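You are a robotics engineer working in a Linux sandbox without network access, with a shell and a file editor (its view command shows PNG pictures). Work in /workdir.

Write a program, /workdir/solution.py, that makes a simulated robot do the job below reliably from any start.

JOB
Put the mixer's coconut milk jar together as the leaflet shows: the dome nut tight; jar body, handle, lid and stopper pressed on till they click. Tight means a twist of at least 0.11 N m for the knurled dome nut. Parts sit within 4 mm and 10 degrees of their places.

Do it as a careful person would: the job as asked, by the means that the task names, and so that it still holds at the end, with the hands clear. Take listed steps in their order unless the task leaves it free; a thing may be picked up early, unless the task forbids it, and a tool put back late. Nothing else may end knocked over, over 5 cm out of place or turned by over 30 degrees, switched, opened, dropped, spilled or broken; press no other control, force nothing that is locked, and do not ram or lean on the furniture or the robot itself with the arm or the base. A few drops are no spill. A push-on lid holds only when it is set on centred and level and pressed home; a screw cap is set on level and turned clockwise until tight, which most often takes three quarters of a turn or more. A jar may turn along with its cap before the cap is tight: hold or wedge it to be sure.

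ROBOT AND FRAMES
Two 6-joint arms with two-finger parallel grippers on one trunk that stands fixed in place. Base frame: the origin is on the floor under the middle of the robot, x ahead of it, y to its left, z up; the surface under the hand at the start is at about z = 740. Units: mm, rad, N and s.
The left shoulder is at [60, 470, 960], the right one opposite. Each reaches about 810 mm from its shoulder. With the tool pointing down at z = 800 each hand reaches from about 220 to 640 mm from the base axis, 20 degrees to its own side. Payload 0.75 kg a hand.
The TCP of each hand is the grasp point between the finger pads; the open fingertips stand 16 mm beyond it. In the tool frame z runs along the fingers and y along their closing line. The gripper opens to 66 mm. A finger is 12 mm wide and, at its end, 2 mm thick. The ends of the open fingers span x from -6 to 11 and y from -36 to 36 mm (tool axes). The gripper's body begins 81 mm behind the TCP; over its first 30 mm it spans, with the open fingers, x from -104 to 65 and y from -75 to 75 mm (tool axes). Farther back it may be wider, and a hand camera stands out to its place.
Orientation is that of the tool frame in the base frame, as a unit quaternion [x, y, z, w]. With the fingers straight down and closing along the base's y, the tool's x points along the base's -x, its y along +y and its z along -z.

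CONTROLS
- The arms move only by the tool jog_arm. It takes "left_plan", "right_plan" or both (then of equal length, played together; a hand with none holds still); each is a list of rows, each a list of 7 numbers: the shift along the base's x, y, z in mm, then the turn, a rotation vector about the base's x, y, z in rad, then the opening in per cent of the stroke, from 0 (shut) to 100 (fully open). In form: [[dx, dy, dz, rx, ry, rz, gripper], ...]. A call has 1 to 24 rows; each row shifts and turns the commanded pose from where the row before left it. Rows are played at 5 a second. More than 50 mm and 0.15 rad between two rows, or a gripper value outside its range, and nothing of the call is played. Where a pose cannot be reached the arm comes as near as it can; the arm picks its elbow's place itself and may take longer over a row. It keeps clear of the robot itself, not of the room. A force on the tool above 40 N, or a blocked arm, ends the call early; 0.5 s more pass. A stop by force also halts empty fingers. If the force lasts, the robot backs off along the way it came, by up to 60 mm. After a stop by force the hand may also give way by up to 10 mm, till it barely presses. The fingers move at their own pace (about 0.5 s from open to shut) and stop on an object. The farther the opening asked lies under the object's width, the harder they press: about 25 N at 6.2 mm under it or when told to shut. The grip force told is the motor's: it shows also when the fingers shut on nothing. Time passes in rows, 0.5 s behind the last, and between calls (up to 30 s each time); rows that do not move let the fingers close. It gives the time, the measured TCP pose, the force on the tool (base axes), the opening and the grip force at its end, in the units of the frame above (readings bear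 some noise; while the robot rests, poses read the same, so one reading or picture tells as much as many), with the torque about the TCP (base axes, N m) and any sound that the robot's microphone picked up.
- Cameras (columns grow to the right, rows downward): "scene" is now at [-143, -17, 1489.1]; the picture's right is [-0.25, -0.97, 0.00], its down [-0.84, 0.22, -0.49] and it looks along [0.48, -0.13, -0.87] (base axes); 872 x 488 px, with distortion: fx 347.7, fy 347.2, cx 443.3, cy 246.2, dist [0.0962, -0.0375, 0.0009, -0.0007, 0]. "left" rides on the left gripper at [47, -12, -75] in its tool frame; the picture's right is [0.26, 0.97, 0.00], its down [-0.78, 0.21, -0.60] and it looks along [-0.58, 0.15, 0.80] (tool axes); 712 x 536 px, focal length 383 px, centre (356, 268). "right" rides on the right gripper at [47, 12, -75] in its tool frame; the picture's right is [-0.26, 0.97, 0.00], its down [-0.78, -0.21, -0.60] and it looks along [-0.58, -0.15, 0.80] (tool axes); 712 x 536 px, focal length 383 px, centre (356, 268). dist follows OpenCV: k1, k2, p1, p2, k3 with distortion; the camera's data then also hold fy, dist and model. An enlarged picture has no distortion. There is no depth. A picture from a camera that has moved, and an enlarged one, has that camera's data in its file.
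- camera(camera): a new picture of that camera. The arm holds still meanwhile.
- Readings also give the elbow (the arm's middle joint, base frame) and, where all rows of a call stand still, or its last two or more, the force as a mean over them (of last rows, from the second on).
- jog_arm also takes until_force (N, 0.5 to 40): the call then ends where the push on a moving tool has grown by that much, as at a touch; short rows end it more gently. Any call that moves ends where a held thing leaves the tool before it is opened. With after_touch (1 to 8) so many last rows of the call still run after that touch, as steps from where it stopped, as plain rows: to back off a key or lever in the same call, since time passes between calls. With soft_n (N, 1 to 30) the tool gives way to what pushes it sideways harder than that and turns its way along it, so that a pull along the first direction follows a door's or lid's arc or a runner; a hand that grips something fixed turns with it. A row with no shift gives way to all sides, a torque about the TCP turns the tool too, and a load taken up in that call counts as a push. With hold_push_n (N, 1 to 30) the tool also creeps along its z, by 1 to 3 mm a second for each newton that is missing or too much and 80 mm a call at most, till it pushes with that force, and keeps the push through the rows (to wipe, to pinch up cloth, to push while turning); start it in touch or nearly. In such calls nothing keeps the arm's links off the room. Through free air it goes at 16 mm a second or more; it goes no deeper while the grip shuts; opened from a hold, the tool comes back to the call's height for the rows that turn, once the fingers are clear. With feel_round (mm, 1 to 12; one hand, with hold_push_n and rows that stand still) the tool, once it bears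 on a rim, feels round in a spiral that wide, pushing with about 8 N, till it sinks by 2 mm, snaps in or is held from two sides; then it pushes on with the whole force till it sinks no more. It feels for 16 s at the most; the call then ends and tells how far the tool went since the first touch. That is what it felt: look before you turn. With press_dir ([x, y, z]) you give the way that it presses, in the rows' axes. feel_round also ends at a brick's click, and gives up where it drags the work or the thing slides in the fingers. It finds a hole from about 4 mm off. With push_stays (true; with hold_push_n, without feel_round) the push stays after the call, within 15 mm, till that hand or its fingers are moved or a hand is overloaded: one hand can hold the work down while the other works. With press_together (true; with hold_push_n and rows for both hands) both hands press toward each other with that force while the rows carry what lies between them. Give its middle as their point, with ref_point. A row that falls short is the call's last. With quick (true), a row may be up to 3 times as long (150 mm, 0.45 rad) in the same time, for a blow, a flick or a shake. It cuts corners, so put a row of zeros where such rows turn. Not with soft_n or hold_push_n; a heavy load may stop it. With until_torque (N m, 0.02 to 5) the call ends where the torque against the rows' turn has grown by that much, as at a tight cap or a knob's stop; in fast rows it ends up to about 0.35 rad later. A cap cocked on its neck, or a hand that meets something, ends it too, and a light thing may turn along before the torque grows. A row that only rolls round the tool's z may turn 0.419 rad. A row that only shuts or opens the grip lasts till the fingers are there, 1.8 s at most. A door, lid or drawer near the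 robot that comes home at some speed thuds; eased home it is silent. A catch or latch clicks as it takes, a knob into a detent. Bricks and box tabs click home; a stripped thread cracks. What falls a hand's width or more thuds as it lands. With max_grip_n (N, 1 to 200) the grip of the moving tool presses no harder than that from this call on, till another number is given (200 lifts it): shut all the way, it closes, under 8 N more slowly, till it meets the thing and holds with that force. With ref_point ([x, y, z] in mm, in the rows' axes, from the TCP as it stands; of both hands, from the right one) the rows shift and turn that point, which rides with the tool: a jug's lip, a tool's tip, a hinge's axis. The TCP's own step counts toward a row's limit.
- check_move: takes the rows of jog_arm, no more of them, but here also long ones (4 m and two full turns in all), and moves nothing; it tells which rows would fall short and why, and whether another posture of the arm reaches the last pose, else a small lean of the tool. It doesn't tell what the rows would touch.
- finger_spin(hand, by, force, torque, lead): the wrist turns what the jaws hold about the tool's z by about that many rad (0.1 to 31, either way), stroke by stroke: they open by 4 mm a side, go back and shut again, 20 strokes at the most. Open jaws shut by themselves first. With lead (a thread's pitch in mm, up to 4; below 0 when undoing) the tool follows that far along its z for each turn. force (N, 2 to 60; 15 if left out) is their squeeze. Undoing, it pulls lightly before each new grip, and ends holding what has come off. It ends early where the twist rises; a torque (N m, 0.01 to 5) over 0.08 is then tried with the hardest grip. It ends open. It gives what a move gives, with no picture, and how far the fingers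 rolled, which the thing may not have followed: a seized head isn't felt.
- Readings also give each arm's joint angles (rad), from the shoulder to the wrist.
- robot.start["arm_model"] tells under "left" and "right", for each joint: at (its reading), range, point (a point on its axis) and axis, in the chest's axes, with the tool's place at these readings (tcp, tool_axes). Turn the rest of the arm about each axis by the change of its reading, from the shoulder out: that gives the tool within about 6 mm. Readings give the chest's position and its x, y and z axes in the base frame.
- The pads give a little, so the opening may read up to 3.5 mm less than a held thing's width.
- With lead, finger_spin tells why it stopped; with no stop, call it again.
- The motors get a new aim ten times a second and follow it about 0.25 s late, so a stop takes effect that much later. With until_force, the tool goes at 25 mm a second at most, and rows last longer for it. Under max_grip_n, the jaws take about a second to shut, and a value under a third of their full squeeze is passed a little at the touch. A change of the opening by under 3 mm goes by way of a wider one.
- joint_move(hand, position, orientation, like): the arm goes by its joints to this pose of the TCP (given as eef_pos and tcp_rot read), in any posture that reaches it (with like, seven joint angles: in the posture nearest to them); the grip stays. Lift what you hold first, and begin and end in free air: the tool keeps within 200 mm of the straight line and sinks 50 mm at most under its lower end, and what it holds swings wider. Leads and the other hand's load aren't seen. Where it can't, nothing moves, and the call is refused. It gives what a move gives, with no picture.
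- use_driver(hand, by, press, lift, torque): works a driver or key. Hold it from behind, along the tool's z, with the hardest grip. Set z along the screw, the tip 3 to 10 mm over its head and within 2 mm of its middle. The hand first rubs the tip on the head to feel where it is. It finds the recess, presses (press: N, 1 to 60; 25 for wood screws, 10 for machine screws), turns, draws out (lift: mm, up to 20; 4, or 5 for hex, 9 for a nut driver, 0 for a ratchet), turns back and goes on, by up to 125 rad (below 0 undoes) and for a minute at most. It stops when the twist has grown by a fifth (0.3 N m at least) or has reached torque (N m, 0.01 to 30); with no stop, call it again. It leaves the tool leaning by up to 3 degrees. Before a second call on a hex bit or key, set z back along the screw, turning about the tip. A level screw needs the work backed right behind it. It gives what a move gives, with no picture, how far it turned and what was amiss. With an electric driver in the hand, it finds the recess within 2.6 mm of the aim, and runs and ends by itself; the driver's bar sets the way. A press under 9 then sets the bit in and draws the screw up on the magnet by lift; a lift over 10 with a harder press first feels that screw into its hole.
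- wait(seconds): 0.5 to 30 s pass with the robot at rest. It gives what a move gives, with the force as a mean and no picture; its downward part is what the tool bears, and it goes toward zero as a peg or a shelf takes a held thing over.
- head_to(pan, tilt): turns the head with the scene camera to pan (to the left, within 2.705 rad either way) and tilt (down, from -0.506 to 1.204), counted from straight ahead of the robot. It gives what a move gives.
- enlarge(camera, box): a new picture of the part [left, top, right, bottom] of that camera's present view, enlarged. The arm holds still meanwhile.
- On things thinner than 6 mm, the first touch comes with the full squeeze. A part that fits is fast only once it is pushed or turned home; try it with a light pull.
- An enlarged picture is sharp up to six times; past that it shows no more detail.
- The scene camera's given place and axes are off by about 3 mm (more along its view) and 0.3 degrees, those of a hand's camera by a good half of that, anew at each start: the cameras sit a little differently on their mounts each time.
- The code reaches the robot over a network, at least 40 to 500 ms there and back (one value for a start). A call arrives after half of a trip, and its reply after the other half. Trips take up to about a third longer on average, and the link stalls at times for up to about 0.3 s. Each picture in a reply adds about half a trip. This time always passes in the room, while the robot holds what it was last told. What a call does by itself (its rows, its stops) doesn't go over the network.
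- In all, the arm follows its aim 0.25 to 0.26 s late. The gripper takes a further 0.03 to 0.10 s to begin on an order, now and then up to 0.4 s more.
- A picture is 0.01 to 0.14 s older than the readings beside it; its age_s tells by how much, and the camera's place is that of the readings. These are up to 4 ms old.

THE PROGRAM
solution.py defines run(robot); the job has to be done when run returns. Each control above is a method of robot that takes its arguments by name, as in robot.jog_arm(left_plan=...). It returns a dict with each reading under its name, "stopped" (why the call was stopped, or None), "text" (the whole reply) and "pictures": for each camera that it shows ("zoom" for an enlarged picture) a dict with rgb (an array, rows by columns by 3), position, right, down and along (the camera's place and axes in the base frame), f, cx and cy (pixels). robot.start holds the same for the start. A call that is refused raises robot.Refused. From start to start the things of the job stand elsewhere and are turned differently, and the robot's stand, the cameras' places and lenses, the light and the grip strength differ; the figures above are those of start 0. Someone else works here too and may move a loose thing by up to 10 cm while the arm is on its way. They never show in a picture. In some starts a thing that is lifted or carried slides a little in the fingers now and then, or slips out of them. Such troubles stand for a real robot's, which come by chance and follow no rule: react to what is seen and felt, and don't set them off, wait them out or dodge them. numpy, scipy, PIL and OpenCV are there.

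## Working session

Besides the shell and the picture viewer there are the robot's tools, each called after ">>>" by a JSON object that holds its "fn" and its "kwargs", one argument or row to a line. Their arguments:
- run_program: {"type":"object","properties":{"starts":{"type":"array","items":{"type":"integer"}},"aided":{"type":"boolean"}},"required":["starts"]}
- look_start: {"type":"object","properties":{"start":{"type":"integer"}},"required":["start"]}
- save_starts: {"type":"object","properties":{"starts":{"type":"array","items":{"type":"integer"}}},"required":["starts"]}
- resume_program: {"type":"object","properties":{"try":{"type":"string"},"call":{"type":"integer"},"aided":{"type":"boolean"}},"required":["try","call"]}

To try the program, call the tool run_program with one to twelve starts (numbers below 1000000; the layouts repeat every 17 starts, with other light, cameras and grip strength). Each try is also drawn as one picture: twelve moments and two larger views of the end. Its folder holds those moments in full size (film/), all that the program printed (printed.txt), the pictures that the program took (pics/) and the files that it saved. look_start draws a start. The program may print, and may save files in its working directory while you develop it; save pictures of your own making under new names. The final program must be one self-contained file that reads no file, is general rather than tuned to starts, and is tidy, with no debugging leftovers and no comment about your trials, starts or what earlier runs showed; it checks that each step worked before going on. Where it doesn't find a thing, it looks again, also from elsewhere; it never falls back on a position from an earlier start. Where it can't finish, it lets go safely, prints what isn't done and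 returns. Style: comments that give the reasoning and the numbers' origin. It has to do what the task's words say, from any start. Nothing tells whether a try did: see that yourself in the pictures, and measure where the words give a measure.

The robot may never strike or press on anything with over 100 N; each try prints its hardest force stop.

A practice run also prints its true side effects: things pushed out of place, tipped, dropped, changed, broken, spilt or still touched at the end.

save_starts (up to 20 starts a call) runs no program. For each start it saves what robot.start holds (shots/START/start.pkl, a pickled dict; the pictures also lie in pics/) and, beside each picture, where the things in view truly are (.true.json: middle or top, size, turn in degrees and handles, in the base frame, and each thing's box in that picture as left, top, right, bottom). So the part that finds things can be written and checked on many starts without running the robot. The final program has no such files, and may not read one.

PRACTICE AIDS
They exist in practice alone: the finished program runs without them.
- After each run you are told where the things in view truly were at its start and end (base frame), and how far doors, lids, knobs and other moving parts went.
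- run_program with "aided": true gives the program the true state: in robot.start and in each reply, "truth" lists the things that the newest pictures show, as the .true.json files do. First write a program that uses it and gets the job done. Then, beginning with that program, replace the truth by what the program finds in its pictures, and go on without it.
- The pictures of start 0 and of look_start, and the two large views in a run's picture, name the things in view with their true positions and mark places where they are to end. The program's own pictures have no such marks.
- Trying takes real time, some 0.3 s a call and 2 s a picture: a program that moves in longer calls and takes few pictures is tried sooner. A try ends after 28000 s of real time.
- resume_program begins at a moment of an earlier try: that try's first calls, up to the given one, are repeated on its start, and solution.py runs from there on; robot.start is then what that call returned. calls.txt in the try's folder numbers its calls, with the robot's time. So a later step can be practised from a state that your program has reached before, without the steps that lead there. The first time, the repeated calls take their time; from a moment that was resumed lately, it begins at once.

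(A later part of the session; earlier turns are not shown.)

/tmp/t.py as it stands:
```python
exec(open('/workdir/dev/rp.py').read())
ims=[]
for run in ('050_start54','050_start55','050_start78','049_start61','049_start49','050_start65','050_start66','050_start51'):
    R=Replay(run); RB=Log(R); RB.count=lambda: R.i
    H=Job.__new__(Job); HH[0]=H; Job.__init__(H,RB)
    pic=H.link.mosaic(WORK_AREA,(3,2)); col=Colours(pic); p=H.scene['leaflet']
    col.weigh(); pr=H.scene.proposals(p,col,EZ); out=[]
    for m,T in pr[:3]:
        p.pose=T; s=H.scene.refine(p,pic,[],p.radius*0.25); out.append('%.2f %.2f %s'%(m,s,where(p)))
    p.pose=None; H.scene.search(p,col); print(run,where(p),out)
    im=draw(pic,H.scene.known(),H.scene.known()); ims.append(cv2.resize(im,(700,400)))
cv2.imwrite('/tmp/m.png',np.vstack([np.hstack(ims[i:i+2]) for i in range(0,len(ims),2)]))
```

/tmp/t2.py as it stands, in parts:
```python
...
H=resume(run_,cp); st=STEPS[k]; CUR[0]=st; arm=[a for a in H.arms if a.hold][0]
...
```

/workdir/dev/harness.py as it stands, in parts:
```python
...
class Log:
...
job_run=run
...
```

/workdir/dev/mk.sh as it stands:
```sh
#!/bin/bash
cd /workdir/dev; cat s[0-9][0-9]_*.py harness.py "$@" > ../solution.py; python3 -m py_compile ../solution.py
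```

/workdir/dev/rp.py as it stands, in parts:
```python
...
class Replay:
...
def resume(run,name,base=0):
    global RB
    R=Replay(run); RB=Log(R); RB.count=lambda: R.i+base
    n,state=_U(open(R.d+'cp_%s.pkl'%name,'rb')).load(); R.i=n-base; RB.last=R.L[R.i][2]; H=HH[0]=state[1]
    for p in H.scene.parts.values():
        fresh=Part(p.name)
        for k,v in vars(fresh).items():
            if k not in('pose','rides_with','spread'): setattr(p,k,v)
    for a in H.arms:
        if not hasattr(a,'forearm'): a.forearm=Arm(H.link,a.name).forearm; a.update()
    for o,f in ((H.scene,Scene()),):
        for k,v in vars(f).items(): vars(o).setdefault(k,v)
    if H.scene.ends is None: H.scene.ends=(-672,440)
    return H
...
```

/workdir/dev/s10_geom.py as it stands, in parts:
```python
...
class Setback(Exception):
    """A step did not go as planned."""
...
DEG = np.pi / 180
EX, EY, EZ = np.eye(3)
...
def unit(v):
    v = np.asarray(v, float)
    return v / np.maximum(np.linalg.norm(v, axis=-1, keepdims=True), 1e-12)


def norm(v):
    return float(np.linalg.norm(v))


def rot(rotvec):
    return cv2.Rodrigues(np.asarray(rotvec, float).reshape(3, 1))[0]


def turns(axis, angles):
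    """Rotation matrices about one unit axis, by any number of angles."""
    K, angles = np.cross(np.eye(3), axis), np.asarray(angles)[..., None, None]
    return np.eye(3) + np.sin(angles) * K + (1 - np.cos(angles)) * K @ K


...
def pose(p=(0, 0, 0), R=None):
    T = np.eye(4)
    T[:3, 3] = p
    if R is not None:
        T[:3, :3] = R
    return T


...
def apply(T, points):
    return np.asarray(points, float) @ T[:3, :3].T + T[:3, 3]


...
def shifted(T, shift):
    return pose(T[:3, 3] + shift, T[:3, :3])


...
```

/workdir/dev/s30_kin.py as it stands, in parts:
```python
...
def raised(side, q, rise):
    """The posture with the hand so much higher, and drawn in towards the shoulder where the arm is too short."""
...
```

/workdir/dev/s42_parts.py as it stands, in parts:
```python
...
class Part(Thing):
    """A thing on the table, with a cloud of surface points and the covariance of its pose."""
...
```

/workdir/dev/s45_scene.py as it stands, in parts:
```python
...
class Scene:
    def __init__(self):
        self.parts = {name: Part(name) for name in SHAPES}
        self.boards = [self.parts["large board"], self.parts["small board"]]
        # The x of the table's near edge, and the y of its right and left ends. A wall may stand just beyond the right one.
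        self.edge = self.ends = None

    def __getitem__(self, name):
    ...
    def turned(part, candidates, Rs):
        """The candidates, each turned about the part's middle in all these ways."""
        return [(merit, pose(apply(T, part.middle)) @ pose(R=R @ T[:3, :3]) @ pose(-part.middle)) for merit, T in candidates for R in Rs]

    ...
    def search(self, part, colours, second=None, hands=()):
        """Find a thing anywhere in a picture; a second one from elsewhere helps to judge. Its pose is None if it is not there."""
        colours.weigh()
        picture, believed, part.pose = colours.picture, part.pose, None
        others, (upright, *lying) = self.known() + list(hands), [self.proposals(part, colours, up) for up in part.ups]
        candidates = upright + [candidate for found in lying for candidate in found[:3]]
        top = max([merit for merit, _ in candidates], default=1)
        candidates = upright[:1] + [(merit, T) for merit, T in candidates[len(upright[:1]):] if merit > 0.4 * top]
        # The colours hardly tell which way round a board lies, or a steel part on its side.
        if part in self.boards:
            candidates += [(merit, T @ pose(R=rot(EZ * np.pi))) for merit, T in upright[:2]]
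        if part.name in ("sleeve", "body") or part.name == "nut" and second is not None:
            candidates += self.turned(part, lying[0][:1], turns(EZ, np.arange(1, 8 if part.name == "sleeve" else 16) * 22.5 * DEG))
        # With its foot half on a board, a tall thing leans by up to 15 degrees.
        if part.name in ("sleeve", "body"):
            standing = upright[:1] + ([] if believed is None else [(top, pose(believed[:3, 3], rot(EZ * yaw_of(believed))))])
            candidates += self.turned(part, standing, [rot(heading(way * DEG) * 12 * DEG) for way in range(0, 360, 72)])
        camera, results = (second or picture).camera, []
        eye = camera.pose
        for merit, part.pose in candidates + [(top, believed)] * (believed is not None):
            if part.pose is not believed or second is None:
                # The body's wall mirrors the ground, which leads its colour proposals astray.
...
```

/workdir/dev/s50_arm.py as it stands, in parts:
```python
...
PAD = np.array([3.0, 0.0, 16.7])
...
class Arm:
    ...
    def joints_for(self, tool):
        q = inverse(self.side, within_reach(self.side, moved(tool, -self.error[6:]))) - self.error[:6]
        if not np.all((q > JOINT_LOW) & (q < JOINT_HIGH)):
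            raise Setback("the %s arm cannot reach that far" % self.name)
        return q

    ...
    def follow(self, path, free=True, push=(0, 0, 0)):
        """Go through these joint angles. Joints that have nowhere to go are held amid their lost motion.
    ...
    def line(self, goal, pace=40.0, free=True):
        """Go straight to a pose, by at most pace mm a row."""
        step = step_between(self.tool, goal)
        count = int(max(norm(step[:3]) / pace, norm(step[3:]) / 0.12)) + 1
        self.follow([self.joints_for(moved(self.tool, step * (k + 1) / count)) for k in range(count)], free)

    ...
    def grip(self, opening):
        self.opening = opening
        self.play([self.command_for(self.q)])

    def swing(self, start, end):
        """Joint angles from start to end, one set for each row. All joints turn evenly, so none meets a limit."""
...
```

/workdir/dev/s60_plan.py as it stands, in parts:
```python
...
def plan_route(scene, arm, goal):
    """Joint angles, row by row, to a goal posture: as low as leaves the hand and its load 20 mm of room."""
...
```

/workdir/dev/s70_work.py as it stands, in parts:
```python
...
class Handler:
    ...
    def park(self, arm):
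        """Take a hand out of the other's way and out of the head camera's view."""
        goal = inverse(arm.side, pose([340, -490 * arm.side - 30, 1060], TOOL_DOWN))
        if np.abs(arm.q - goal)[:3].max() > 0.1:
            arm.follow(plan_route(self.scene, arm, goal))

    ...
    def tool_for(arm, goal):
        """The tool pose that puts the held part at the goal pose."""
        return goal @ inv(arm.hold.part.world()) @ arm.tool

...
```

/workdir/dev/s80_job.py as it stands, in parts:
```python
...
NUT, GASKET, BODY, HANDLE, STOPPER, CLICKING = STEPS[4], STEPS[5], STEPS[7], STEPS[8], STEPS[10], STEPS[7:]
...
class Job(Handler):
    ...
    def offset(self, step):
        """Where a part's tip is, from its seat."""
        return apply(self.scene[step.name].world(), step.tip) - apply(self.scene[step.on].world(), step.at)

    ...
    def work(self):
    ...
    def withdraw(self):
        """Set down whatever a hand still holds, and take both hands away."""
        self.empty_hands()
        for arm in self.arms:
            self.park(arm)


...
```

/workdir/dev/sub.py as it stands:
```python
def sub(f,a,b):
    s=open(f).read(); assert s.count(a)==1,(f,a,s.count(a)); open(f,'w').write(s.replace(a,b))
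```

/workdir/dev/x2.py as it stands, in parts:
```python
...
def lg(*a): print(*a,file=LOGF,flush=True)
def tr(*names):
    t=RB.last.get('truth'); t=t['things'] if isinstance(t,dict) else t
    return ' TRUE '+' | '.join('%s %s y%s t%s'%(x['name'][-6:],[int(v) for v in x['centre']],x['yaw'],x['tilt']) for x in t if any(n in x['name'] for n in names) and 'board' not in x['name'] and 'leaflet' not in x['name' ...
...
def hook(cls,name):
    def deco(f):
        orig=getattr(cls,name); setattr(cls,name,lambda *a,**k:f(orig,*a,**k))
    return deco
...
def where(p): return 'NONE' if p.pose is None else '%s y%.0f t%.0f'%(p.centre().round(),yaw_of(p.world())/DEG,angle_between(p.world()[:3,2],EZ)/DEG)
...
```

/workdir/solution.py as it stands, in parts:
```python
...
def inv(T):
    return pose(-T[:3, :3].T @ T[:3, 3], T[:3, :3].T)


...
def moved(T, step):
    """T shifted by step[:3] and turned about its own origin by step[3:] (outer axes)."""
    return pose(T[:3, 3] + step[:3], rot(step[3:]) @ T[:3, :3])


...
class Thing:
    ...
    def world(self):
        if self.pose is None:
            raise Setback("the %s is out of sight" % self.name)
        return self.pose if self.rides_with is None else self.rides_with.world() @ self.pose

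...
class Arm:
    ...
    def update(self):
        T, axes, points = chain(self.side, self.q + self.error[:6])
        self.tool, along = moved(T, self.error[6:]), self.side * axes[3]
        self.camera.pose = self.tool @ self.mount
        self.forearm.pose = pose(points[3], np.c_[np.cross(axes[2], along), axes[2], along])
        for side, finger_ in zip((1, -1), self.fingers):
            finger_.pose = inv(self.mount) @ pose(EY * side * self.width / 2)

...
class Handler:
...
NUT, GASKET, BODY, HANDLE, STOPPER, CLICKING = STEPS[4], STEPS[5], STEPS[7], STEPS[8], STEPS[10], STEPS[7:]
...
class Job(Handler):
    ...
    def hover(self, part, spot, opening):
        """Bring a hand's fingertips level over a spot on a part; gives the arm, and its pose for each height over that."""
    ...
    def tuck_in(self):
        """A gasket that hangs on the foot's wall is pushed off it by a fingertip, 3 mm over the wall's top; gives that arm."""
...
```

View /tmp/m.png

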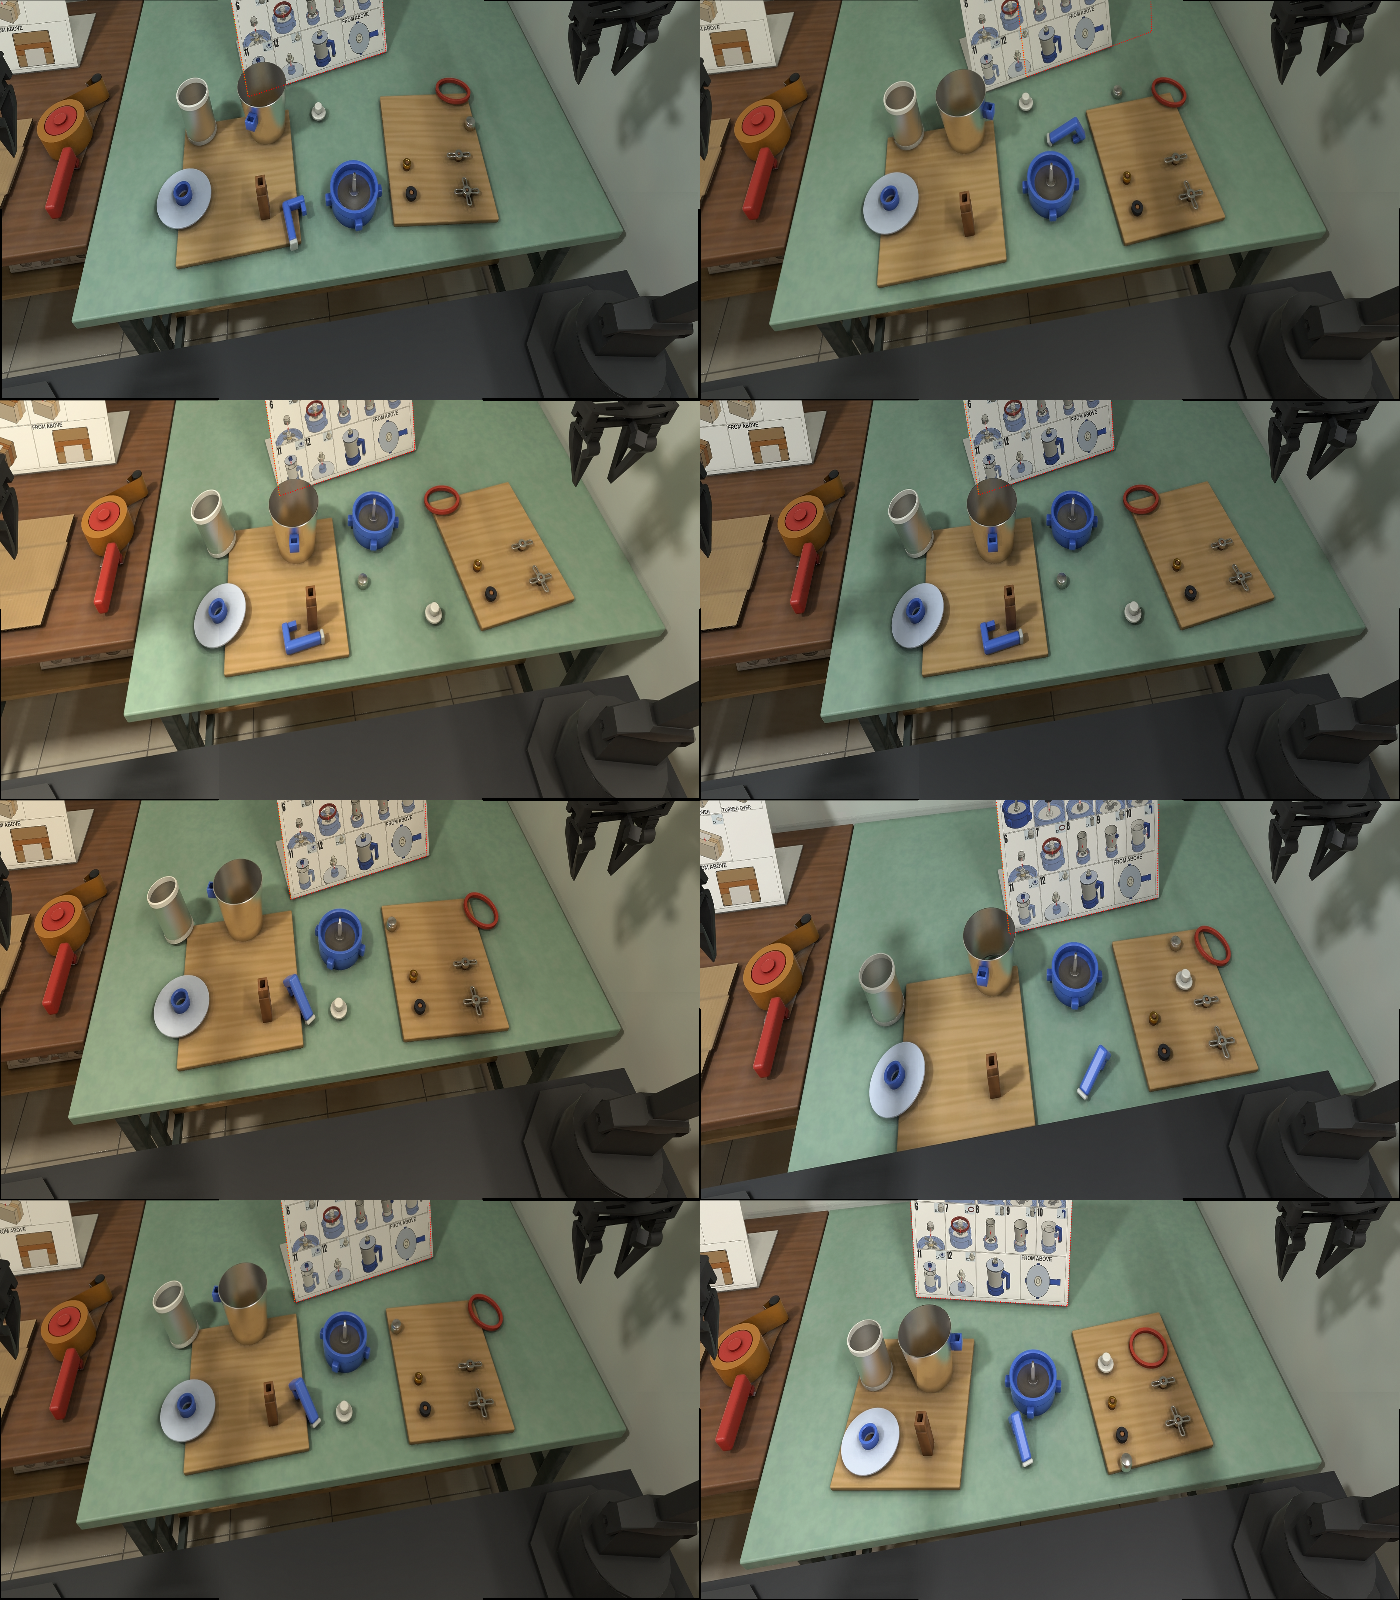

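```bash
cd /workdir/dev; cat > /tmp/e.py <<'E'
from sub import sub
S='s45_scene.py'
sub(S,'''        if part in self.boards:
            candidates += [(merit, T @ pose(R=rot(EZ * np.pi))) for merit, T in upright[:2]]
''','''        if part in self.boards:
            candidates += self.turned(part, upright[:2], [rot(EZ * np.pi)])
        if part.name == "leaflet":
            candidates += self.turned(part, upright[:1], turns(EZ, np.array([-12, -6, 6, 12]) * DEG))
''')
E
PYTHONPATH=. python3 /tmp/e.py; python3 - <<'E'
exec(open('/workdir/dev/rp.py').read())
for n in ('small board','large board'): print(Part(n).middle)
E
OMP_NUM_THREADS=1 python3 /tmp/t.py 2>&1 | cut -c1-60
cat > einj.py <<'E'
START=int(os.getcwd().split('start')[-1]); MAXSET[0]=7; RNG=np.random.default_rng(START)
TODO=list({68:['gasket!','lid'],69:['gasket!','stopper'],70:['bush','handle'],71:['nut','body'],72:['spacer','sleeve'],73:['four-armed beater','lid'],74:['two-armed beater','handle'],75:['gasket','stopper'],76:['nut','lid'],77:['sleeve','stopper'],79:['bush','body'],80:['gasket!','handle']}.get(START,[]))
@hook(Handler,'carry')
def _(o,H,m):
    if m.part.name not in TODO: return o(H,m)
    TODO.remove(m.part.name); arm=m.arm; arm.hold=m
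    for other in H.arms:
        if other is not arm: H.park(other)
    path=plan_route(H.scene,arm,arm.joints_for(H.tool_for(arm,shifted(m.goal,EZ*m.drop))))
    k=int(min(max(len(path)-5,1),RNG.integers(4,11))); arm.follow(path[:k]); lg(' INJECT drop',where(m.part),'rows',k,len(path))
    arm.opening=m.width+14; arm.follow(path[k:k+3]); arm.follow(arm.swing(arm.q,raised(arm.side,arm.q,30))); arm.grip(0); lg(' after',tr(m.part.name))
    raise Setback('injected drop of '+m.part.name)
@hook(Handler,'let_go')
def _(o,H,arm):
    if arm.hold.part.name=='gasket' and 'gasket!' in TODO and norm(H.offset(GASKET))<20:
        TODO.remove('gasket!'); out=unit((apply(arm.tool,PAD)-H.foot.pose[:3,3])*[1,1,0])
        arm.line(shifted(arm.tool,EZ*8),pace=5); arm.line(shifted(arm.tool,out*{68:3.5,69:5,80:9}[START]),pace=3); lg(' INJECT misrelease',H.offset(GASKET))
    o(H,arm)
def main(rb): job_run(rb)
E
./mk.sh x2.py einj.py
```

```text
[ 0.   0.  13.5]
[ 0.  0. 48.]
050_start54 [826. -69. 873.] y-78 t0 ['0.12 0.60 [826. -69. 
050_start55 [ 826. -142.  872.] y-76 t0 ['0.13 0.17 [ 852. -
050_start78 [ 815. -156.  873.] y-78 t0 ['0.11 0.64 [ 815. -
049_start61 [ 820. -152.  873.] y-77 t0 ['0.12 0.52 [ 820. -
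049_start49 [ 798. -188.  872.] y-79 t0 ['0.15 0.68 [ 798. -
050_start65 [ 683. -239.  872.] y-84 t0 ['0.19 0.67 [ 683. -
050_start66 [ 788. -198.  873.] y-78 t0 ['0.16 0.68 [ 788. -
050_start51 [752.  -8. 872.] y-101 t0 ['0.19 0.92 [752.  -8.
```

>>> {"fn": "run_program", "kwargs": {
  "starts": [68,69,70,71,72,73,74,75,76,77,79,80],
  "aided": true
}}

```text
start 68: the program ran to its end; ended at 3 s after 4 calls; force stops 0; side effects: none; picture: runs/053_start68/film.png
truly, at the start (base frame, mm): jar foot middle [456.0, -72.0, 779.0], turned -103.0 degrees; black seal bush middle [328.0, -251.0, 763.0], turned -86.0 degrees; four-armed beater middle [338.0, -380.0, 763.0], turned -86.0 degrees; brass spacer middle [393.0, -246.0, 763.0], turned -86.0 degrees; two-armed beater middle [417.0, -375.0, 763.0], turned -86.0 degrees; red gasket middle [503.0, -367.0, 756.0], turned -108.0 degrees; filter sleeve middle [534.0, 298.0, 801.0], turned 103.0 degrees; knurled dome nut middle [282.0, -247.0, 762.0], turned -24.0 degrees; jar body middle [520.0, 153.0, 804.0], turned -97.0 degrees; jar handle middle [355.0, -30.0, 755.0], turned -164.0 degrees; milk jar lid middle [392.0, 292.0, 767.0], turned -97.0 degrees; white stopper middle [474.0, -250.0, 768.0], turned -171.0 degrees; jar parts board middle [458.0, 217.0, 788.0], turned -97.0 degrees; beater parts board middle [433.0, -318.0, 753.0], turned -86.0 degrees
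truly, at the end (base frame, mm): jar foot middle [456.0, -72.0, 779.0], turned -103.0 degrees; black seal bush middle [328.0, -251.0, 763.0], turned -86.0 degrees; four-armed beater middle [338.0, -380.0, 763.0], turned -86.0 degrees; brass spacer middle [393.0, -246.0, 763.0], turned -86.0 degrees; two-armed beater middle [417.0, -375.0, 763.0], turned -86.0 degrees; red gasket middle [503.0, -367.0, 756.0], turned -108.0 degrees; filter sleeve middle [534.0, 298.0, 801.0], turned 103.0 degrees; knurled dome nut middle [282.0, -247.0, 762.0], turned -24.0 degrees; jar body middle [520.0, 153.0, 804.0], turned -97.0 degrees; jar handle middle [355.0, -30.0, 755.0], turned -164.0 degrees; milk jar lid middle [392.0, 292.0, 767.0], turned -97.0 degrees; white stopper middle [474.0, -250.0, 768.0], turned -171.0 degrees; jar parts board middle [458.0, 217.0, 788.0], turned -97.0 degrees; beater parts board middle [433.0, -318.0, 753.0], turned -86.0 degrees
EXC TypeError("'NoneType' object is not subscriptable")

start 69: the program ran to its end; ended at 3 s after 4 calls; force stops 0; side effects: none; picture: runs/053_start69/film.png
truly, at the start (base frame, mm): jar foot middle [476.0, -47.0, 779.0], turned -91.0 degrees; black seal bush middle [338.0, -240.0, 763.0], turned -90.0 degrees; four-armed beater middle [338.0, -370.0, 763.0], turned -90.0 degrees; brass spacer middle [403.0, -240.0, 763.0], turned -90.0 degrees; two-armed beater middle [418.0, -370.0, 763.0], turned -90.0 degrees; red gasket middle [335.0, -142.0, 744.0], turned 79.0 degrees; filter sleeve middle [323.0, 110.0, 801.0], turned -59.0 degrees; knurled dome nut middle [582.0, -81.0, 750.0], turned 82.0 degrees; jar body middle [506.0, 353.0, 799.0], turned -157.0 degrees; jar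 handle middle [629.0, 197.0, 751.0], turned 90.0 degrees; milk jar lid middle [320.0, 266.0, 767.0], turned 178.0 degrees; white stopper middle [479.0, -481.0, 755.0], turned 144.0 degrees; jar parts board middle [411.0, 179.0, 788.0], turned -93.0 degrees; beater parts board middle [438.0, -315.0, 753.0], turned -90.0 degrees
truly, at the end (base frame, mm): jar foot middle [476.0, -47.0, 779.0], turned -91.0 degrees; black seal bush middle [338.0, -240.0, 763.0], turned -90.0 degrees; four-armed beater middle [338.0, -370.0, 763.0], turned -90.0 degrees; brass spacer middle [403.0, -240.0, 763.0], turned -90.0 degrees; two-armed beater middle [418.0, -370.0, 763.0], turned -90.0 degrees; red gasket middle [335.0, -142.0, 744.0], turned 79.0 degrees; filter sleeve middle [323.0, 110.0, 801.0], turned -59.0 degrees; knurled dome nut middle [582.0, -81.0, 750.0], turned 82.0 degrees; jar body middle [506.0, 353.0, 799.0], turned -157.0 degrees; jar handle middle [629.0, 197.0, 751.0], turned 90.0 degrees; milk jar lid middle [320.0, 266.0, 767.0], turned 178.0 degrees; white stopper middle [479.0, -481.0, 755.0], turned 144.0 degrees; jar parts board middle [411.0, 179.0, 788.0], turned -93.0 degrees; beater parts board middle [438.0, -315.0, 753.0], turned -90.0 degrees
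EXC TypeError("'NoneType' object is not subscriptable")

start 70: the program ran to its end; ended at 3 s after 4 calls; force stops 0; side effects: none; picture: runs/053_start70/film.png
truly, at the start (base frame, mm): jar foot middle [361.0, -80.0, 779.0], turned -106.0 degrees; black seal bush middle [309.0, -264.0, 763.0], turned -88.0 degrees; four-armed beater middle [314.0, -394.0, 763.0], turned -88.0 degrees; brass spacer middle [374.0, -262.0, 763.0], turned -88.0 degrees; two-armed beater middle [393.0, -391.0, 763.0], turned -88.0 degrees; red gasket middle [536.0, -416.0, 756.0], turned 146.0 degrees; filter sleeve middle [501.0, 348.0, 795.0], turned 135.0 degrees; knurled dome nut middle [470.0, -154.0, 752.0], turned -4.0 degrees; jar body middle [555.0, 109.0, 804.0], turned 116.0 degrees; jar handle middle [487.0, -2.0, 755.0], turned -22.0 degrees; milk jar lid middle [361.0, 208.0, 767.0], turned 98.0 degrees; white stopper middle [624.0, -102.0, 756.0], turned 77.0 degrees; jar parts board middle [438.0, 180.0, 788.0], turned -90.0 degrees; beater parts board middle [412.0, -335.0, 753.0], turned -88.0 degrees
truly, at the end (base frame, mm): jar foot middle [361.0, -80.0, 779.0], turned -106.0 degrees; black seal bush middle [309.0, -264.0, 763.0], turned -88.0 degrees; four-armed beater middle [314.0, -394.0, 763.0], turned -88.0 degrees; brass spacer middle [374.0, -262.0, 763.0], turned -88.0 degrees; two-armed beater middle [393.0, -391.0, 763.0], turned -88.0 degrees; red gasket middle [536.0, -416.0, 756.0], turned 146.0 degrees; filter sleeve middle [501.0, 348.0, 795.0], turned 135.0 degrees; knurled dome nut middle [470.0, -154.0, 752.0], turned -4.0 degrees; jar body middle [555.0, 109.0, 804.0], turned 116.0 degrees; jar handle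 middle [487.0, -2.0, 755.0], turned -22.0 degrees; milk jar lid middle [361.0, 208.0, 767.0], turned 98.0 degrees; white stopper middle [624.0, -102.0, 756.0], turned 77.0 degrees; jar parts board middle [438.0, 180.0, 788.0], turned -90.0 degrees; beater parts board middle [412.0, -335.0, 753.0], turned -88.0 degrees
EXC TypeError("'NoneType' object is not subscriptable")

start 71: the program ran to its end; ended at 5 s after 4 calls; force stops 0; side effects: none; picture: runs/053_start71/film.png
truly, at the start (base frame, mm): jar foot middle [423.0, -125.0, 779.0], turned 1.0 degrees; black seal bush middle [407.0, -257.0, 763.0], turned -95.0 degrees; four-armed beater middle [395.0, -386.0, 763.0], turned -95.0 degrees; brass spacer middle [472.0, -263.0, 763.0], turned -95.0 degrees; two-armed beater middle [474.0, -394.0, 763.0], turned -95.0 degrees; red gasket middle [646.0, -438.0, 754.0], turned 23.0 degrees; filter sleeve middle [627.0, 240.0, 801.0], turned -24.0 degrees; knurled dome nut middle [547.0, -449.0, 762.0], turned -49.0 degrees; jar body middle [608.0, 77.0, 804.0], turned 155.0 degrees; jar handle middle [386.0, 9.0, 763.0], turned 100.0 degrees; milk jar lid middle [469.0, 264.0, 767.0], turned -97.0 degrees; white stopper middle [635.0, -64.0, 756.0], turned -132.0 degrees; beater parts board middle [500.0, -341.0, 753.0], turned -95.0 degrees; jar parts board middle [501.0, 144.0, 788.0], turned -88.0 degrees
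truly, at the end (base frame, mm): jar foot middle [423.0, -125.0, 779.0], turned 1.0 degrees; black seal bush middle [407.0, -257.0, 763.0], turned -95.0 degrees; four-armed beater middle [395.0, -386.0, 763.0], turned -95.0 degrees; brass spacer middle [472.0, -263.0, 763.0], turned -95.0 degrees; two-armed beater middle [474.0, -394.0, 763.0], turned -95.0 degrees; red gasket middle [646.0, -438.0, 754.0], turned 23.0 degrees; filter sleeve middle [627.0, 240.0, 801.0], turned -24.0 degrees; knurled dome nut middle [547.0, -449.0, 762.0], turned -49.0 degrees; jar body middle [608.0, 77.0, 804.0], turned 155.0 degrees; jar handle middle [386.0, 9.0, 763.0], turned 100.0 degrees; milk jar lid middle [469.0, 264.0, 767.0], turned -97.0 degrees; white stopper middle [635.0, -64.0, 756.0], turned -132.0 degrees; beater parts board middle [500.0, -341.0, 753.0], turned -95.0 degrees; jar parts board middle [501.0, 144.0, 788.0], turned -88.0 degrees
EXC TypeError("'NoneType' object is not subscriptable")

start 72: the program ran to its end; ended at 4 s after 4 calls; force stops 0; side effects: none; picture: runs/053_start72/film.png
truly, at the start (base frame, mm): jar foot middle [443.0, -119.0, 779.0], turned 85.0 degrees; black seal bush middle [372.0, -305.0, 763.0], turned -86.0 degrees; four-armed beater middle [381.0, -434.0, 763.0], turned -86.0 degrees; brass spacer middle [436.0, -300.0, 763.0], turned -86.0 degrees; two-armed beater middle [461.0, -428.0, 763.0], turned -86.0 degrees; red gasket middle [636.0, -477.0, 752.0], turned 12.0 degrees; filter sleeve middle [613.0, 219.0, 801.0], turned -54.0 degrees; knurled dome nut middle [657.0, -339.0, 750.0], turned 83.0 degrees; jar body middle [591.0, 64.0, 804.0], turned -111.0 degrees; jar handle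 middle [554.0, -176.0, 755.0], turned 86.0 degrees; milk jar lid middle [458.0, 245.0, 767.0], turned 82.0 degrees; white stopper middle [656.0, -86.0, 756.0], turned -83.0 degrees; beater parts board middle [477.0, -372.0, 753.0], turned -86.0 degrees; jar parts board middle [470.0, 134.0, 788.0], turned -88.0 degrees
truly, at the end (base frame, mm): jar foot middle [443.0, -119.0, 779.0], turned 85.0 degrees; black seal bush middle [372.0, -305.0, 763.0], turned -86.0 degrees; four-armed beater middle [381.0, -434.0, 763.0], turned -86.0 degrees; brass spacer middle [436.0, -300.0, 763.0], turned -86.0 degrees; two-armed beater middle [461.0, -428.0, 763.0], turned -86.0 degrees; red gasket middle [636.0, -477.0, 752.0], turned 12.0 degrees; filter sleeve middle [613.0, 219.0, 801.0], turned -54.0 degrees; knurled dome nut middle [657.0, -339.0, 750.0], turned 83.0 degrees; jar body middle [591.0, 64.0, 804.0], turned -111.0 degrees; jar handle middle [554.0, -176.0, 755.0], turned 86.0 degrees; milk jar lid middle [458.0, 245.0, 767.0], turned 82.0 degrees; white stopper middle [656.0, -86.0, 756.0], turned -83.0 degrees; beater parts board middle [477.0, -372.0, 753.0], turned -86.0 degrees; jar parts board middle [470.0, 134.0, 788.0], turned -88.0 degrees
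EXC TypeError("'NoneType' object is not subscriptable")

start 73: the program ran to its end; ended at 4 s after 4 calls; force stops 0; side effects: none; picture: runs/053_start73/film.png
truly, at the start (base frame, mm): jar foot middle [420.0, -101.0, 779.0], turned 180.0 degrees; black seal bush middle [353.0, -263.0, 763.0], turned -86.0 degrees; four-armed beater middle [362.0, -392.0, 763.0], turned -86.0 degrees; brass spacer middle [418.0, -258.0, 763.0], turned -86.0 degrees; two-armed beater middle [442.0, -387.0, 763.0], turned -86.0 degrees; red gasket middle [527.0, -346.0, 756.0], turned -50.0 degrees; filter sleeve middle [611.0, 223.0, 789.0], turned 160.0 degrees; knurled dome nut middle [312.0, -159.0, 750.0], turned -25.0 degrees; jar body middle [489.0, 119.0, 804.0], turned -91.0 degrees; jar handle middle [576.0, 51.0, 762.0], turned -56.0 degrees; milk jar lid middle [365.0, 339.0, 763.0], turned -79.0 degrees; white stopper middle [617.0, -176.0, 756.0], turned -172.0 degrees; jar parts board middle [420.0, 176.0, 788.0], turned -91.0 degrees; beater parts board middle [458.0, -330.0, 753.0], turned -86.0 degrees
truly, at the end (base frame, mm): jar foot middle [420.0, -101.0, 779.0], turned 180.0 degrees; black seal bush middle [353.0, -263.0, 763.0], turned -86.0 degrees; four-armed beater middle [362.0, -392.0, 763.0], turned -86.0 degrees; brass spacer middle [418.0, -258.0, 763.0], turned -86.0 degrees; two-armed beater middle [442.0, -387.0, 763.0], turned -86.0 degrees; red gasket middle [527.0, -346.0, 756.0], turned -50.0 degrees; filter sleeve middle [611.0, 223.0, 789.0], turned 160.0 degrees; knurled dome nut middle [312.0, -159.0, 750.0], turned -25.0 degrees; jar body middle [489.0, 119.0, 804.0], turned -91.0 degrees; jar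 handle middle [576.0, 51.0, 762.0], turned -56.0 degrees; milk jar lid middle [365.0, 339.0, 763.0], turned -79.0 degrees; white stopper middle [617.0, -176.0, 756.0], turned -172.0 degrees; jar parts board middle [420.0, 176.0, 788.0], turned -91.0 degrees; beater parts board middle [458.0, -330.0, 753.0], turned -86.0 degrees
EXC TypeError("'NoneType' object is not subscriptable")

start 74: the program ran to its end; ended at 3 s after 4 calls; force stops 0; side effects: none; picture: runs/053_start74/film.png
truly, at the start (base frame, mm): jar foot middle [354.0, -227.0, 779.0], turned -70.0 degrees; black seal bush middle [287.0, -470.0, 763.0], turned -69.0 degrees; four-armed beater middle [333.0, -592.0, 763.0], turned -69.0 degrees; brass spacer middle [347.0, -447.0, 763.0], turned -69.0 degrees; two-armed beater middle [408.0, -563.0, 763.0], turned -69.0 degrees; red gasket middle [536.0, -578.0, 756.0], turned -13.0 degrees; filter sleeve middle [529.0, 167.0, 796.0], turned -14.0 degrees; knurled dome nut middle [575.0, -277.0, 750.0], turned -139.0 degrees; jar body middle [492.0, -29.0, 804.0], turned -77.0 degrees; jar handle middle [334.0, -24.0, 763.0], turned -31.0 degrees; milk jar lid middle [369.0, 162.0, 767.0], turned 61.0 degrees; white stopper middle [555.0, -341.0, 755.0], turned 105.0 degrees; jar parts board middle [371.0, 44.0, 788.0], turned -93.0 degrees; beater parts board middle [407.0, -505.0, 753.0], turned -69.0 degrees
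truly, at the end (base frame, mm): jar foot middle [354.0, -227.0, 779.0], turned -70.0 degrees; black seal bush middle [287.0, -470.0, 763.0], turned -69.0 degrees; four-armed beater middle [333.0, -592.0, 763.0], turned -69.0 degrees; brass spacer middle [347.0, -447.0, 763.0], turned -69.0 degrees; two-armed beater middle [408.0, -563.0, 763.0], turned -69.0 degrees; red gasket middle [536.0, -578.0, 756.0], turned -13.0 degrees; filter sleeve middle [529.0, 167.0, 796.0], turned -14.0 degrees; knurled dome nut middle [575.0, -277.0, 750.0], turned -139.0 degrees; jar body middle [492.0, -29.0, 804.0], turned -77.0 degrees; jar handle middle [334.0, -24.0, 763.0], turned -31.0 degrees; milk jar lid middle [369.0, 162.0, 767.0], turned 61.0 degrees; white stopper middle [555.0, -341.0, 755.0], turned 105.0 degrees; jar parts board middle [371.0, 44.0, 788.0], turned -93.0 degrees; beater parts board middle [407.0, -505.0, 753.0], turned -69.0 degrees
EXC TypeError("'NoneType' object is not subscriptable")

start 75: the program ran to its end; ended at 4 s after 4 calls; force stops 0; side effects: none; picture: runs/053_start75/film.png
truly, at the start (base frame, mm): jar foot middle [469.0, -154.0, 779.0], turned -78.0 degrees; black seal bush middle [288.0, -290.0, 763.0], turned -90.0 degrees; four-armed beater middle [288.0, -420.0, 763.0], turned -90.0 degrees; brass spacer middle [353.0, -290.0, 763.0], turned -90.0 degrees; two-armed beater middle [368.0, -420.0, 763.0], turned -90.0 degrees; red gasket middle [492.0, -373.0, 756.0], turned -175.0 degrees; filter sleeve middle [529.0, 289.0, 795.0], turned 100.0 degrees; knurled dome nut middle [573.0, -474.0, 750.0], turned 150.0 degrees; jar body middle [463.0, 40.0, 804.0], turned -111.0 degrees; jar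 handle middle [351.0, 28.0, 763.0], turned -174.0 degrees; milk jar lid middle [385.0, 242.0, 767.0], turned -76.0 degrees; white stopper middle [570.0, -263.0, 756.0], turned 157.0 degrees; jar parts board middle [380.0, 128.0, 788.0], turned -88.0 degrees; beater parts board middle [388.0, -365.0, 753.0], turned -90.0 degrees; jar leaflet middle [701.0, -112.0, 873.0], turned -92.0 degrees
truly, at the end (base frame, mm): jar foot middle [469.0, -154.0, 779.0], turned -78.0 degrees; black seal bush middle [288.0, -290.0, 763.0], turned -90.0 degrees; four-armed beater middle [288.0, -420.0, 763.0], turned -90.0 degrees; brass spacer middle [353.0, -290.0, 763.0], turned -90.0 degrees; two-armed beater middle [368.0, -420.0, 763.0], turned -90.0 degrees; red gasket middle [492.0, -373.0, 756.0], turned -175.0 degrees; filter sleeve middle [529.0, 289.0, 795.0], turned 100.0 degrees; knurled dome nut middle [573.0, -474.0, 750.0], turned 150.0 degrees; jar body middle [463.0, 40.0, 804.0], turned -111.0 degrees; jar handle middle [351.0, 28.0, 763.0], turned -174.0 degrees; milk jar lid middle [385.0, 242.0, 767.0], turned -76.0 degrees; white stopper middle [570.0, -263.0, 756.0], turned 157.0 degrees; jar parts board middle [380.0, 128.0, 788.0], turned -88.0 degrees; beater parts board middle [388.0, -365.0, 753.0], turned -90.0 degrees; jar leaflet middle [701.0, -112.0, 873.0], turned -92.0 degrees
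EXC TypeError("'NoneType' object is not subscriptable")

start 76: the program ran to its end; ended at 4 s after 4 calls; force stops 0; side effects: none; picture: runs/053_start76/film.png
truly, at the start (base frame, mm): jar foot middle [372.0, -122.0, 779.0], turned 171.0 degrees; black seal bush middle [321.0, -266.0, 763.0], turned -89.0 degrees; four-armed beater middle [324.0, -396.0, 763.0], turned -89.0 degrees; brass spacer middle [386.0, -265.0, 763.0], turned -89.0 degrees; two-armed beater middle [404.0, -395.0, 763.0], turned -89.0 degrees; red gasket middle [564.0, -288.0, 756.0], turned 166.0 degrees; filter sleeve middle [590.0, 282.0, 796.0], turned -92.0 degrees; knurled dome nut middle [550.0, -171.0, 750.0], turned -98.0 degrees; jar body middle [563.0, 150.0, 804.0], turned -16.0 degrees; jar handle middle [575.0, -65.0, 751.0], turned -76.0 degrees; milk jar lid middle [371.0, 224.0, 767.0], turned -93.0 degrees; white stopper middle [363.0, -489.0, 756.0], turned 54.0 degrees; jar parts board middle [443.0, 155.0, 788.0], turned -93.0 degrees; beater parts board middle [423.0, -339.0, 753.0], turned -89.0 degrees; jar leaflet middle [778.0, -64.0, 873.0], turned -92.0 degrees
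truly, at the end (base frame, mm): jar foot middle [372.0, -122.0, 779.0], turned 171.0 degrees; black seal bush middle [321.0, -266.0, 763.0], turned -89.0 degrees; four-armed beater middle [324.0, -396.0, 763.0], turned -89.0 degrees; brass spacer middle [386.0, -265.0, 763.0], turned -89.0 degrees; two-armed beater middle [404.0, -395.0, 763.0], turned -89.0 degrees; red gasket middle [564.0, -288.0, 756.0], turned 166.0 degrees; filter sleeve middle [590.0, 282.0, 796.0], turned -92.0 degrees; knurled dome nut middle [550.0, -171.0, 750.0], turned -98.0 degrees; jar body middle [563.0, 150.0, 804.0], turned -16.0 degrees; jar handle middle [575.0, -65.0, 751.0], turned -76.0 degrees; milk jar lid middle [371.0, 224.0, 767.0], turned -93.0 degrees; white stopper middle [363.0, -489.0, 756.0], turned 54.0 degrees; jar parts board middle [443.0, 155.0, 788.0], turned -93.0 degrees; beater parts board middle [423.0, -339.0, 753.0], turned -89.0 degrees; jar leaflet middle [778.0, -64.0, 873.0], turned -92.0 degrees
EXC TypeError("'NoneType' object is not subscriptable")

start 77: the program ran to its end; ended at 3 s after 4 calls; force stops 0; side effects: none; picture: runs/053_start77/film.png
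truly, at the start (base frame, mm): jar foot middle [438.0, -65.0, 779.0], turned -90.0 degrees; black seal bush middle [300.0, -247.0, 763.0], turned -80.0 degrees; four-armed beater middle [322.0, -375.0, 763.0], turned -80.0 degrees; brass spacer middle [364.0, -236.0, 763.0], turned -80.0 degrees; two-armed beater middle [401.0, -362.0, 763.0], turned -80.0 degrees; red gasket middle [409.0, -450.0, 752.0], turned 10.0 degrees; filter sleeve middle [522.0, 273.0, 801.0], turned -27.0 degrees; knurled dome nut middle [537.0, -207.0, 762.0], turned 15.0 degrees; jar body middle [475.0, 86.0, 804.0], turned 3.0 degrees; jar handle middle [341.0, 212.0, 763.0], turned -176.0 degrees; milk jar lid middle [344.0, 331.0, 763.0], turned -168.0 degrees; white stopper middle [316.0, -185.0, 757.0], turned 19.0 degrees; jar parts board middle [420.0, 165.0, 788.0], turned -93.0 degrees; beater parts board middle [411.0, -304.0, 753.0], turned -80.0 degrees; jar leaflet middle [735.0, -77.0, 873.0], turned -97.0 degrees
truly, at the end (base frame, mm): jar foot middle [438.0, -65.0, 779.0], turned -90.0 degrees; black seal bush middle [300.0, -247.0, 763.0], turned -80.0 degrees; four-armed beater middle [322.0, -375.0, 763.0], turned -80.0 degrees; brass spacer middle [364.0, -236.0, 763.0], turned -80.0 degrees; two-armed beater middle [401.0, -362.0, 763.0], turned -80.0 degrees; red gasket middle [409.0, -450.0, 752.0], turned 10.0 degrees; filter sleeve middle [522.0, 273.0, 801.0], turned -27.0 degrees; knurled dome nut middle [537.0, -207.0, 762.0], turned 15.0 degrees; jar body middle [475.0, 86.0, 804.0], turned 3.0 degrees; jar handle middle [341.0, 212.0, 763.0], turned -176.0 degrees; milk jar lid middle [344.0, 331.0, 763.0], turned -168.0 degrees; white stopper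 middle [316.0, -185.0, 757.0], turned 19.0 degrees; jar parts board middle [420.0, 165.0, 788.0], turned -93.0 degrees; beater parts board middle [411.0, -304.0, 753.0], turned -80.0 degrees; jar leaflet middle [735.0, -77.0, 873.0], turned -97.0 degrees
EXC TypeError("'NoneType' object is not subscriptable")

start 79: the program ran to its end; ended at 3 s after 4 calls; force stops 0; side effects: none; picture: runs/053_start79/film.png
truly, at the start (base frame, mm): jar foot middle [468.0, -75.0, 779.0], turned -90.0 degrees; black seal bush middle [321.0, -303.0, 763.0], turned -80.0 degrees; four-armed beater middle [344.0, -431.0, 763.0], turned -80.0 degrees; brass spacer middle [385.0, -291.0, 763.0], turned -80.0 degrees; two-armed beater middle [423.0, -416.0, 763.0], turned -80.0 degrees; red gasket middle [573.0, -361.0, 756.0], turned 117.0 degrees; filter sleeve middle [491.0, 340.0, 796.0], turned -60.0 degrees; knurled dome nut middle [364.0, -102.0, 750.0], turned 147.0 degrees; jar body middle [569.0, 179.0, 804.0], turned -172.0 degrees; jar handle middle [425.0, 8.0, 753.0], turned 118.0 degrees; milk jar lid middle [353.0, 333.0, 764.0], turned -103.0 degrees; white stopper middle [608.0, -242.0, 755.0], turned -46.0 degrees; jar parts board middle [438.0, 180.0, 788.0], turned -90.0 degrees; beater parts board middle [433.0, -359.0, 753.0], turned -80.0 degrees
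truly, at the end (base frame, mm): jar foot middle [468.0, -75.0, 779.0], turned -90.0 degrees; black seal bush middle [321.0, -303.0, 763.0], turned -80.0 degrees; four-armed beater middle [344.0, -431.0, 763.0], turned -80.0 degrees; brass spacer middle [385.0, -291.0, 763.0], turned -80.0 degrees; two-armed beater middle [423.0, -416.0, 763.0], turned -80.0 degrees; red gasket middle [573.0, -361.0, 756.0], turned 117.0 degrees; filter sleeve middle [491.0, 340.0, 796.0], turned -60.0 degrees; knurled dome nut middle [364.0, -102.0, 750.0], turned 147.0 degrees; jar body middle [569.0, 179.0, 804.0], turned -172.0 degrees; jar handle middle [425.0, 8.0, 753.0], turned 118.0 degrees; milk jar lid middle [353.0, 333.0, 764.0], turned -103.0 degrees; white stopper middle [608.0, -242.0, 755.0], turned -46.0 degrees; jar parts board middle [438.0, 180.0, 788.0], turned -90.0 degrees; beater parts board middle [433.0, -359.0, 753.0], turned -80.0 degrees
EXC TypeError("'NoneType' object is not subscriptable")

start 80: the program ran to its end; ended at 4 s after 4 calls; force stops 0; side effects: none; picture: runs/053_start80/film.png
truly, at the start (base frame, mm): jar foot middle [479.0, -115.0, 779.0], turned -93.0 degrees; black seal bush middle [354.0, -330.0, 763.0], turned -92.0 degrees; four-armed beater middle [349.0, -460.0, 763.0], turned -92.0 degrees; brass spacer middle [419.0, -332.0, 763.0], turned -92.0 degrees; two-armed beater middle [429.0, -463.0, 763.0], turned -92.0 degrees; red gasket middle [481.0, -561.0, 751.0], turned -90.0 degrees; filter sleeve middle [608.0, 250.0, 797.0], turned 176.0 degrees; knurled dome nut middle [349.0, -214.0, 750.0], turned -84.0 degrees; jar body middle [555.0, 81.0, 804.0], turned 20.0 degrees; jar handle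 middle [310.0, 167.0, 763.0], turned 14.0 degrees; milk jar lid middle [462.0, 335.0, 762.0], turned 77.0 degrees; white stopper middle [611.0, -70.0, 756.0], turned 99.0 degrees; jar parts board middle [439.0, 157.0, 788.0], turned -88.0 degrees; beater parts board middle [451.0, -409.0, 753.0], turned -92.0 degrees; jar leaflet middle [801.0, -172.0, 873.0], turned -86.0 degrees
truly, at the end (base frame, mm): jar foot middle [479.0, -115.0, 779.0], turned -93.0 degrees; black seal bush middle [354.0, -330.0, 763.0], turned -92.0 degrees; four-armed beater middle [349.0, -460.0, 763.0], turned -92.0 degrees; brass spacer middle [419.0, -332.0, 763.0], turned -92.0 degrees; two-armed beater middle [429.0, -463.0, 763.0], turned -92.0 degrees; red gasket middle [481.0, -561.0, 751.0], turned -90.0 degrees; filter sleeve middle [608.0, 250.0, 797.0], turned 176.0 degrees; knurled dome nut middle [349.0, -214.0, 750.0], turned -84.0 degrees; jar body middle [555.0, 81.0, 804.0], turned 20.0 degrees; jar handle middle [310.0, 167.0, 763.0], turned 14.0 degrees; milk jar lid middle [462.0, 335.0, 762.0], turned 77.0 degrees; white stopper middle [611.0, -70.0, 756.0], turned 99.0 degrees; jar parts board middle [439.0, 157.0, 788.0], turned -88.0 degrees; beater parts board middle [451.0, -409.0, 753.0], turned -92.0 degrees; jar leaflet middle [801.0, -172.0, 873.0], turned -86.0 degrees
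EXC TypeError("'NoneType' object is not subscriptable")
```

```bash
cd /workdir/dev; cat > /tmp/e.py <<'E'
from sub import sub
sub('s45_scene.py',"        self.edge = self.ends = None\n","        self.edge, self.ends = None, (-np.inf, np.inf)\n")
sub('rp.py',"if H.scene.ends is None:","if not np.isfinite(H.scene.ends[0]):")
E
PYTHONPATH=. python3 /tmp/e.py; cat > smoke.py <<'E'
import sys; RUN=sys.argv[1]
exec(open('/workdir/dev/rp.py').read())
R=Replay(RUN); RB=Log(R); RB.count=lambda: R.i
class J2(Job):
    def __init__(s,r): HH[0]=s; super().__init__(r)
try:
    H=J2(RB); H.work(); H.withdraw(); print('OK',H.link.catches)
except Ended as e: print('ended',e,'of',len(R.L))
E
export OMP_NUM_THREADS=1; (RP=/tmp/rp1 timeout 560 python3 smoke.py 050_start51 > /tmp/pn1.txt 2>&1 &) ; RP=/tmp/rp2 timeout 560 python3 smoke.py 050_start65 > /tmp/pn2.txt 2>&1; sleep 20; tail -n 8 /tmp/pn1.txt /tmp/pn2.txt
```

```text
==> /tmp/pn1.txt <==
the bush is not where it was
ended 61: enlarge {'camera': 'scene', 'box': [124, 144, 371, 283]} of 772

==> /tmp/pn2.txt <==
bush four the spacer is not where it was
ended 152: enlarge {'camera': 'scene', 'box': [134, 147, 373, 281]} of 718
```

```bash
cd /workdir/dev; cat > mock.py <<'E'
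def mock():
    def follow(a,path,free=True,push=0):
        if len(path): a.q=np.array(path[-1]); a.width=a.opening; a.update()
    Arm.follow=follow; Arm.play=lambda a,c: setattr(a,'width',a.opening)
    def look(H,arm,*a,**k): H.pictures=[]; return {}
    Handler.look=look
E
cat > /tmp/t.py <<'E'
exec(open('/workdir/dev/rp.py').read()); exec(open('/workdir/dev/mock.py').read()); mock()
H=resume('050_start53','in_gask')
g=H.scene['gasket']; arm=[a for a in H.arms if a.hold][0]; arm.hold=None
seat=H.seat(GASKET); g.rides_with=None
g.pose=moved(seat,np.array([2.6,-0.5,8.4,-2.2*DEG,-10.4*DEG,0]))
ol=Arm.line
def line(a,goal,**k): ol(a,goal,**k); print(a.name,apply(inv(H.foot.world()),apply(a.tool,PAD)).round(1),a.opening,a.tool[:3,2].round(2))
Arm.line=line
H.tuck_in()
H.hover(H.scene['nut'],*NUT.touch)
E
OMP_NUM_THREADS=1 python3 /tmp/t.py; ./mk.sh x2.py einj.py; python3 -m pyflakes ../solution.py 2>&1 | head
```

```text
right [ 45.4 -33.3  61. ] 0 [-0. -0. -1.]
right [ 45.5 -33.3  49. ] 0 [-0. -0. -1.]
right [ 35.5 -26.   49. ] 0 [-0. -0. -1.]
right [ 35.3 -25.9  79. ] 0 [-0. -0. -1.]
right [-0.3  0.6 90.2] 39 [ 0.  0. -1.]
python3.13: No module named pyflakes
```

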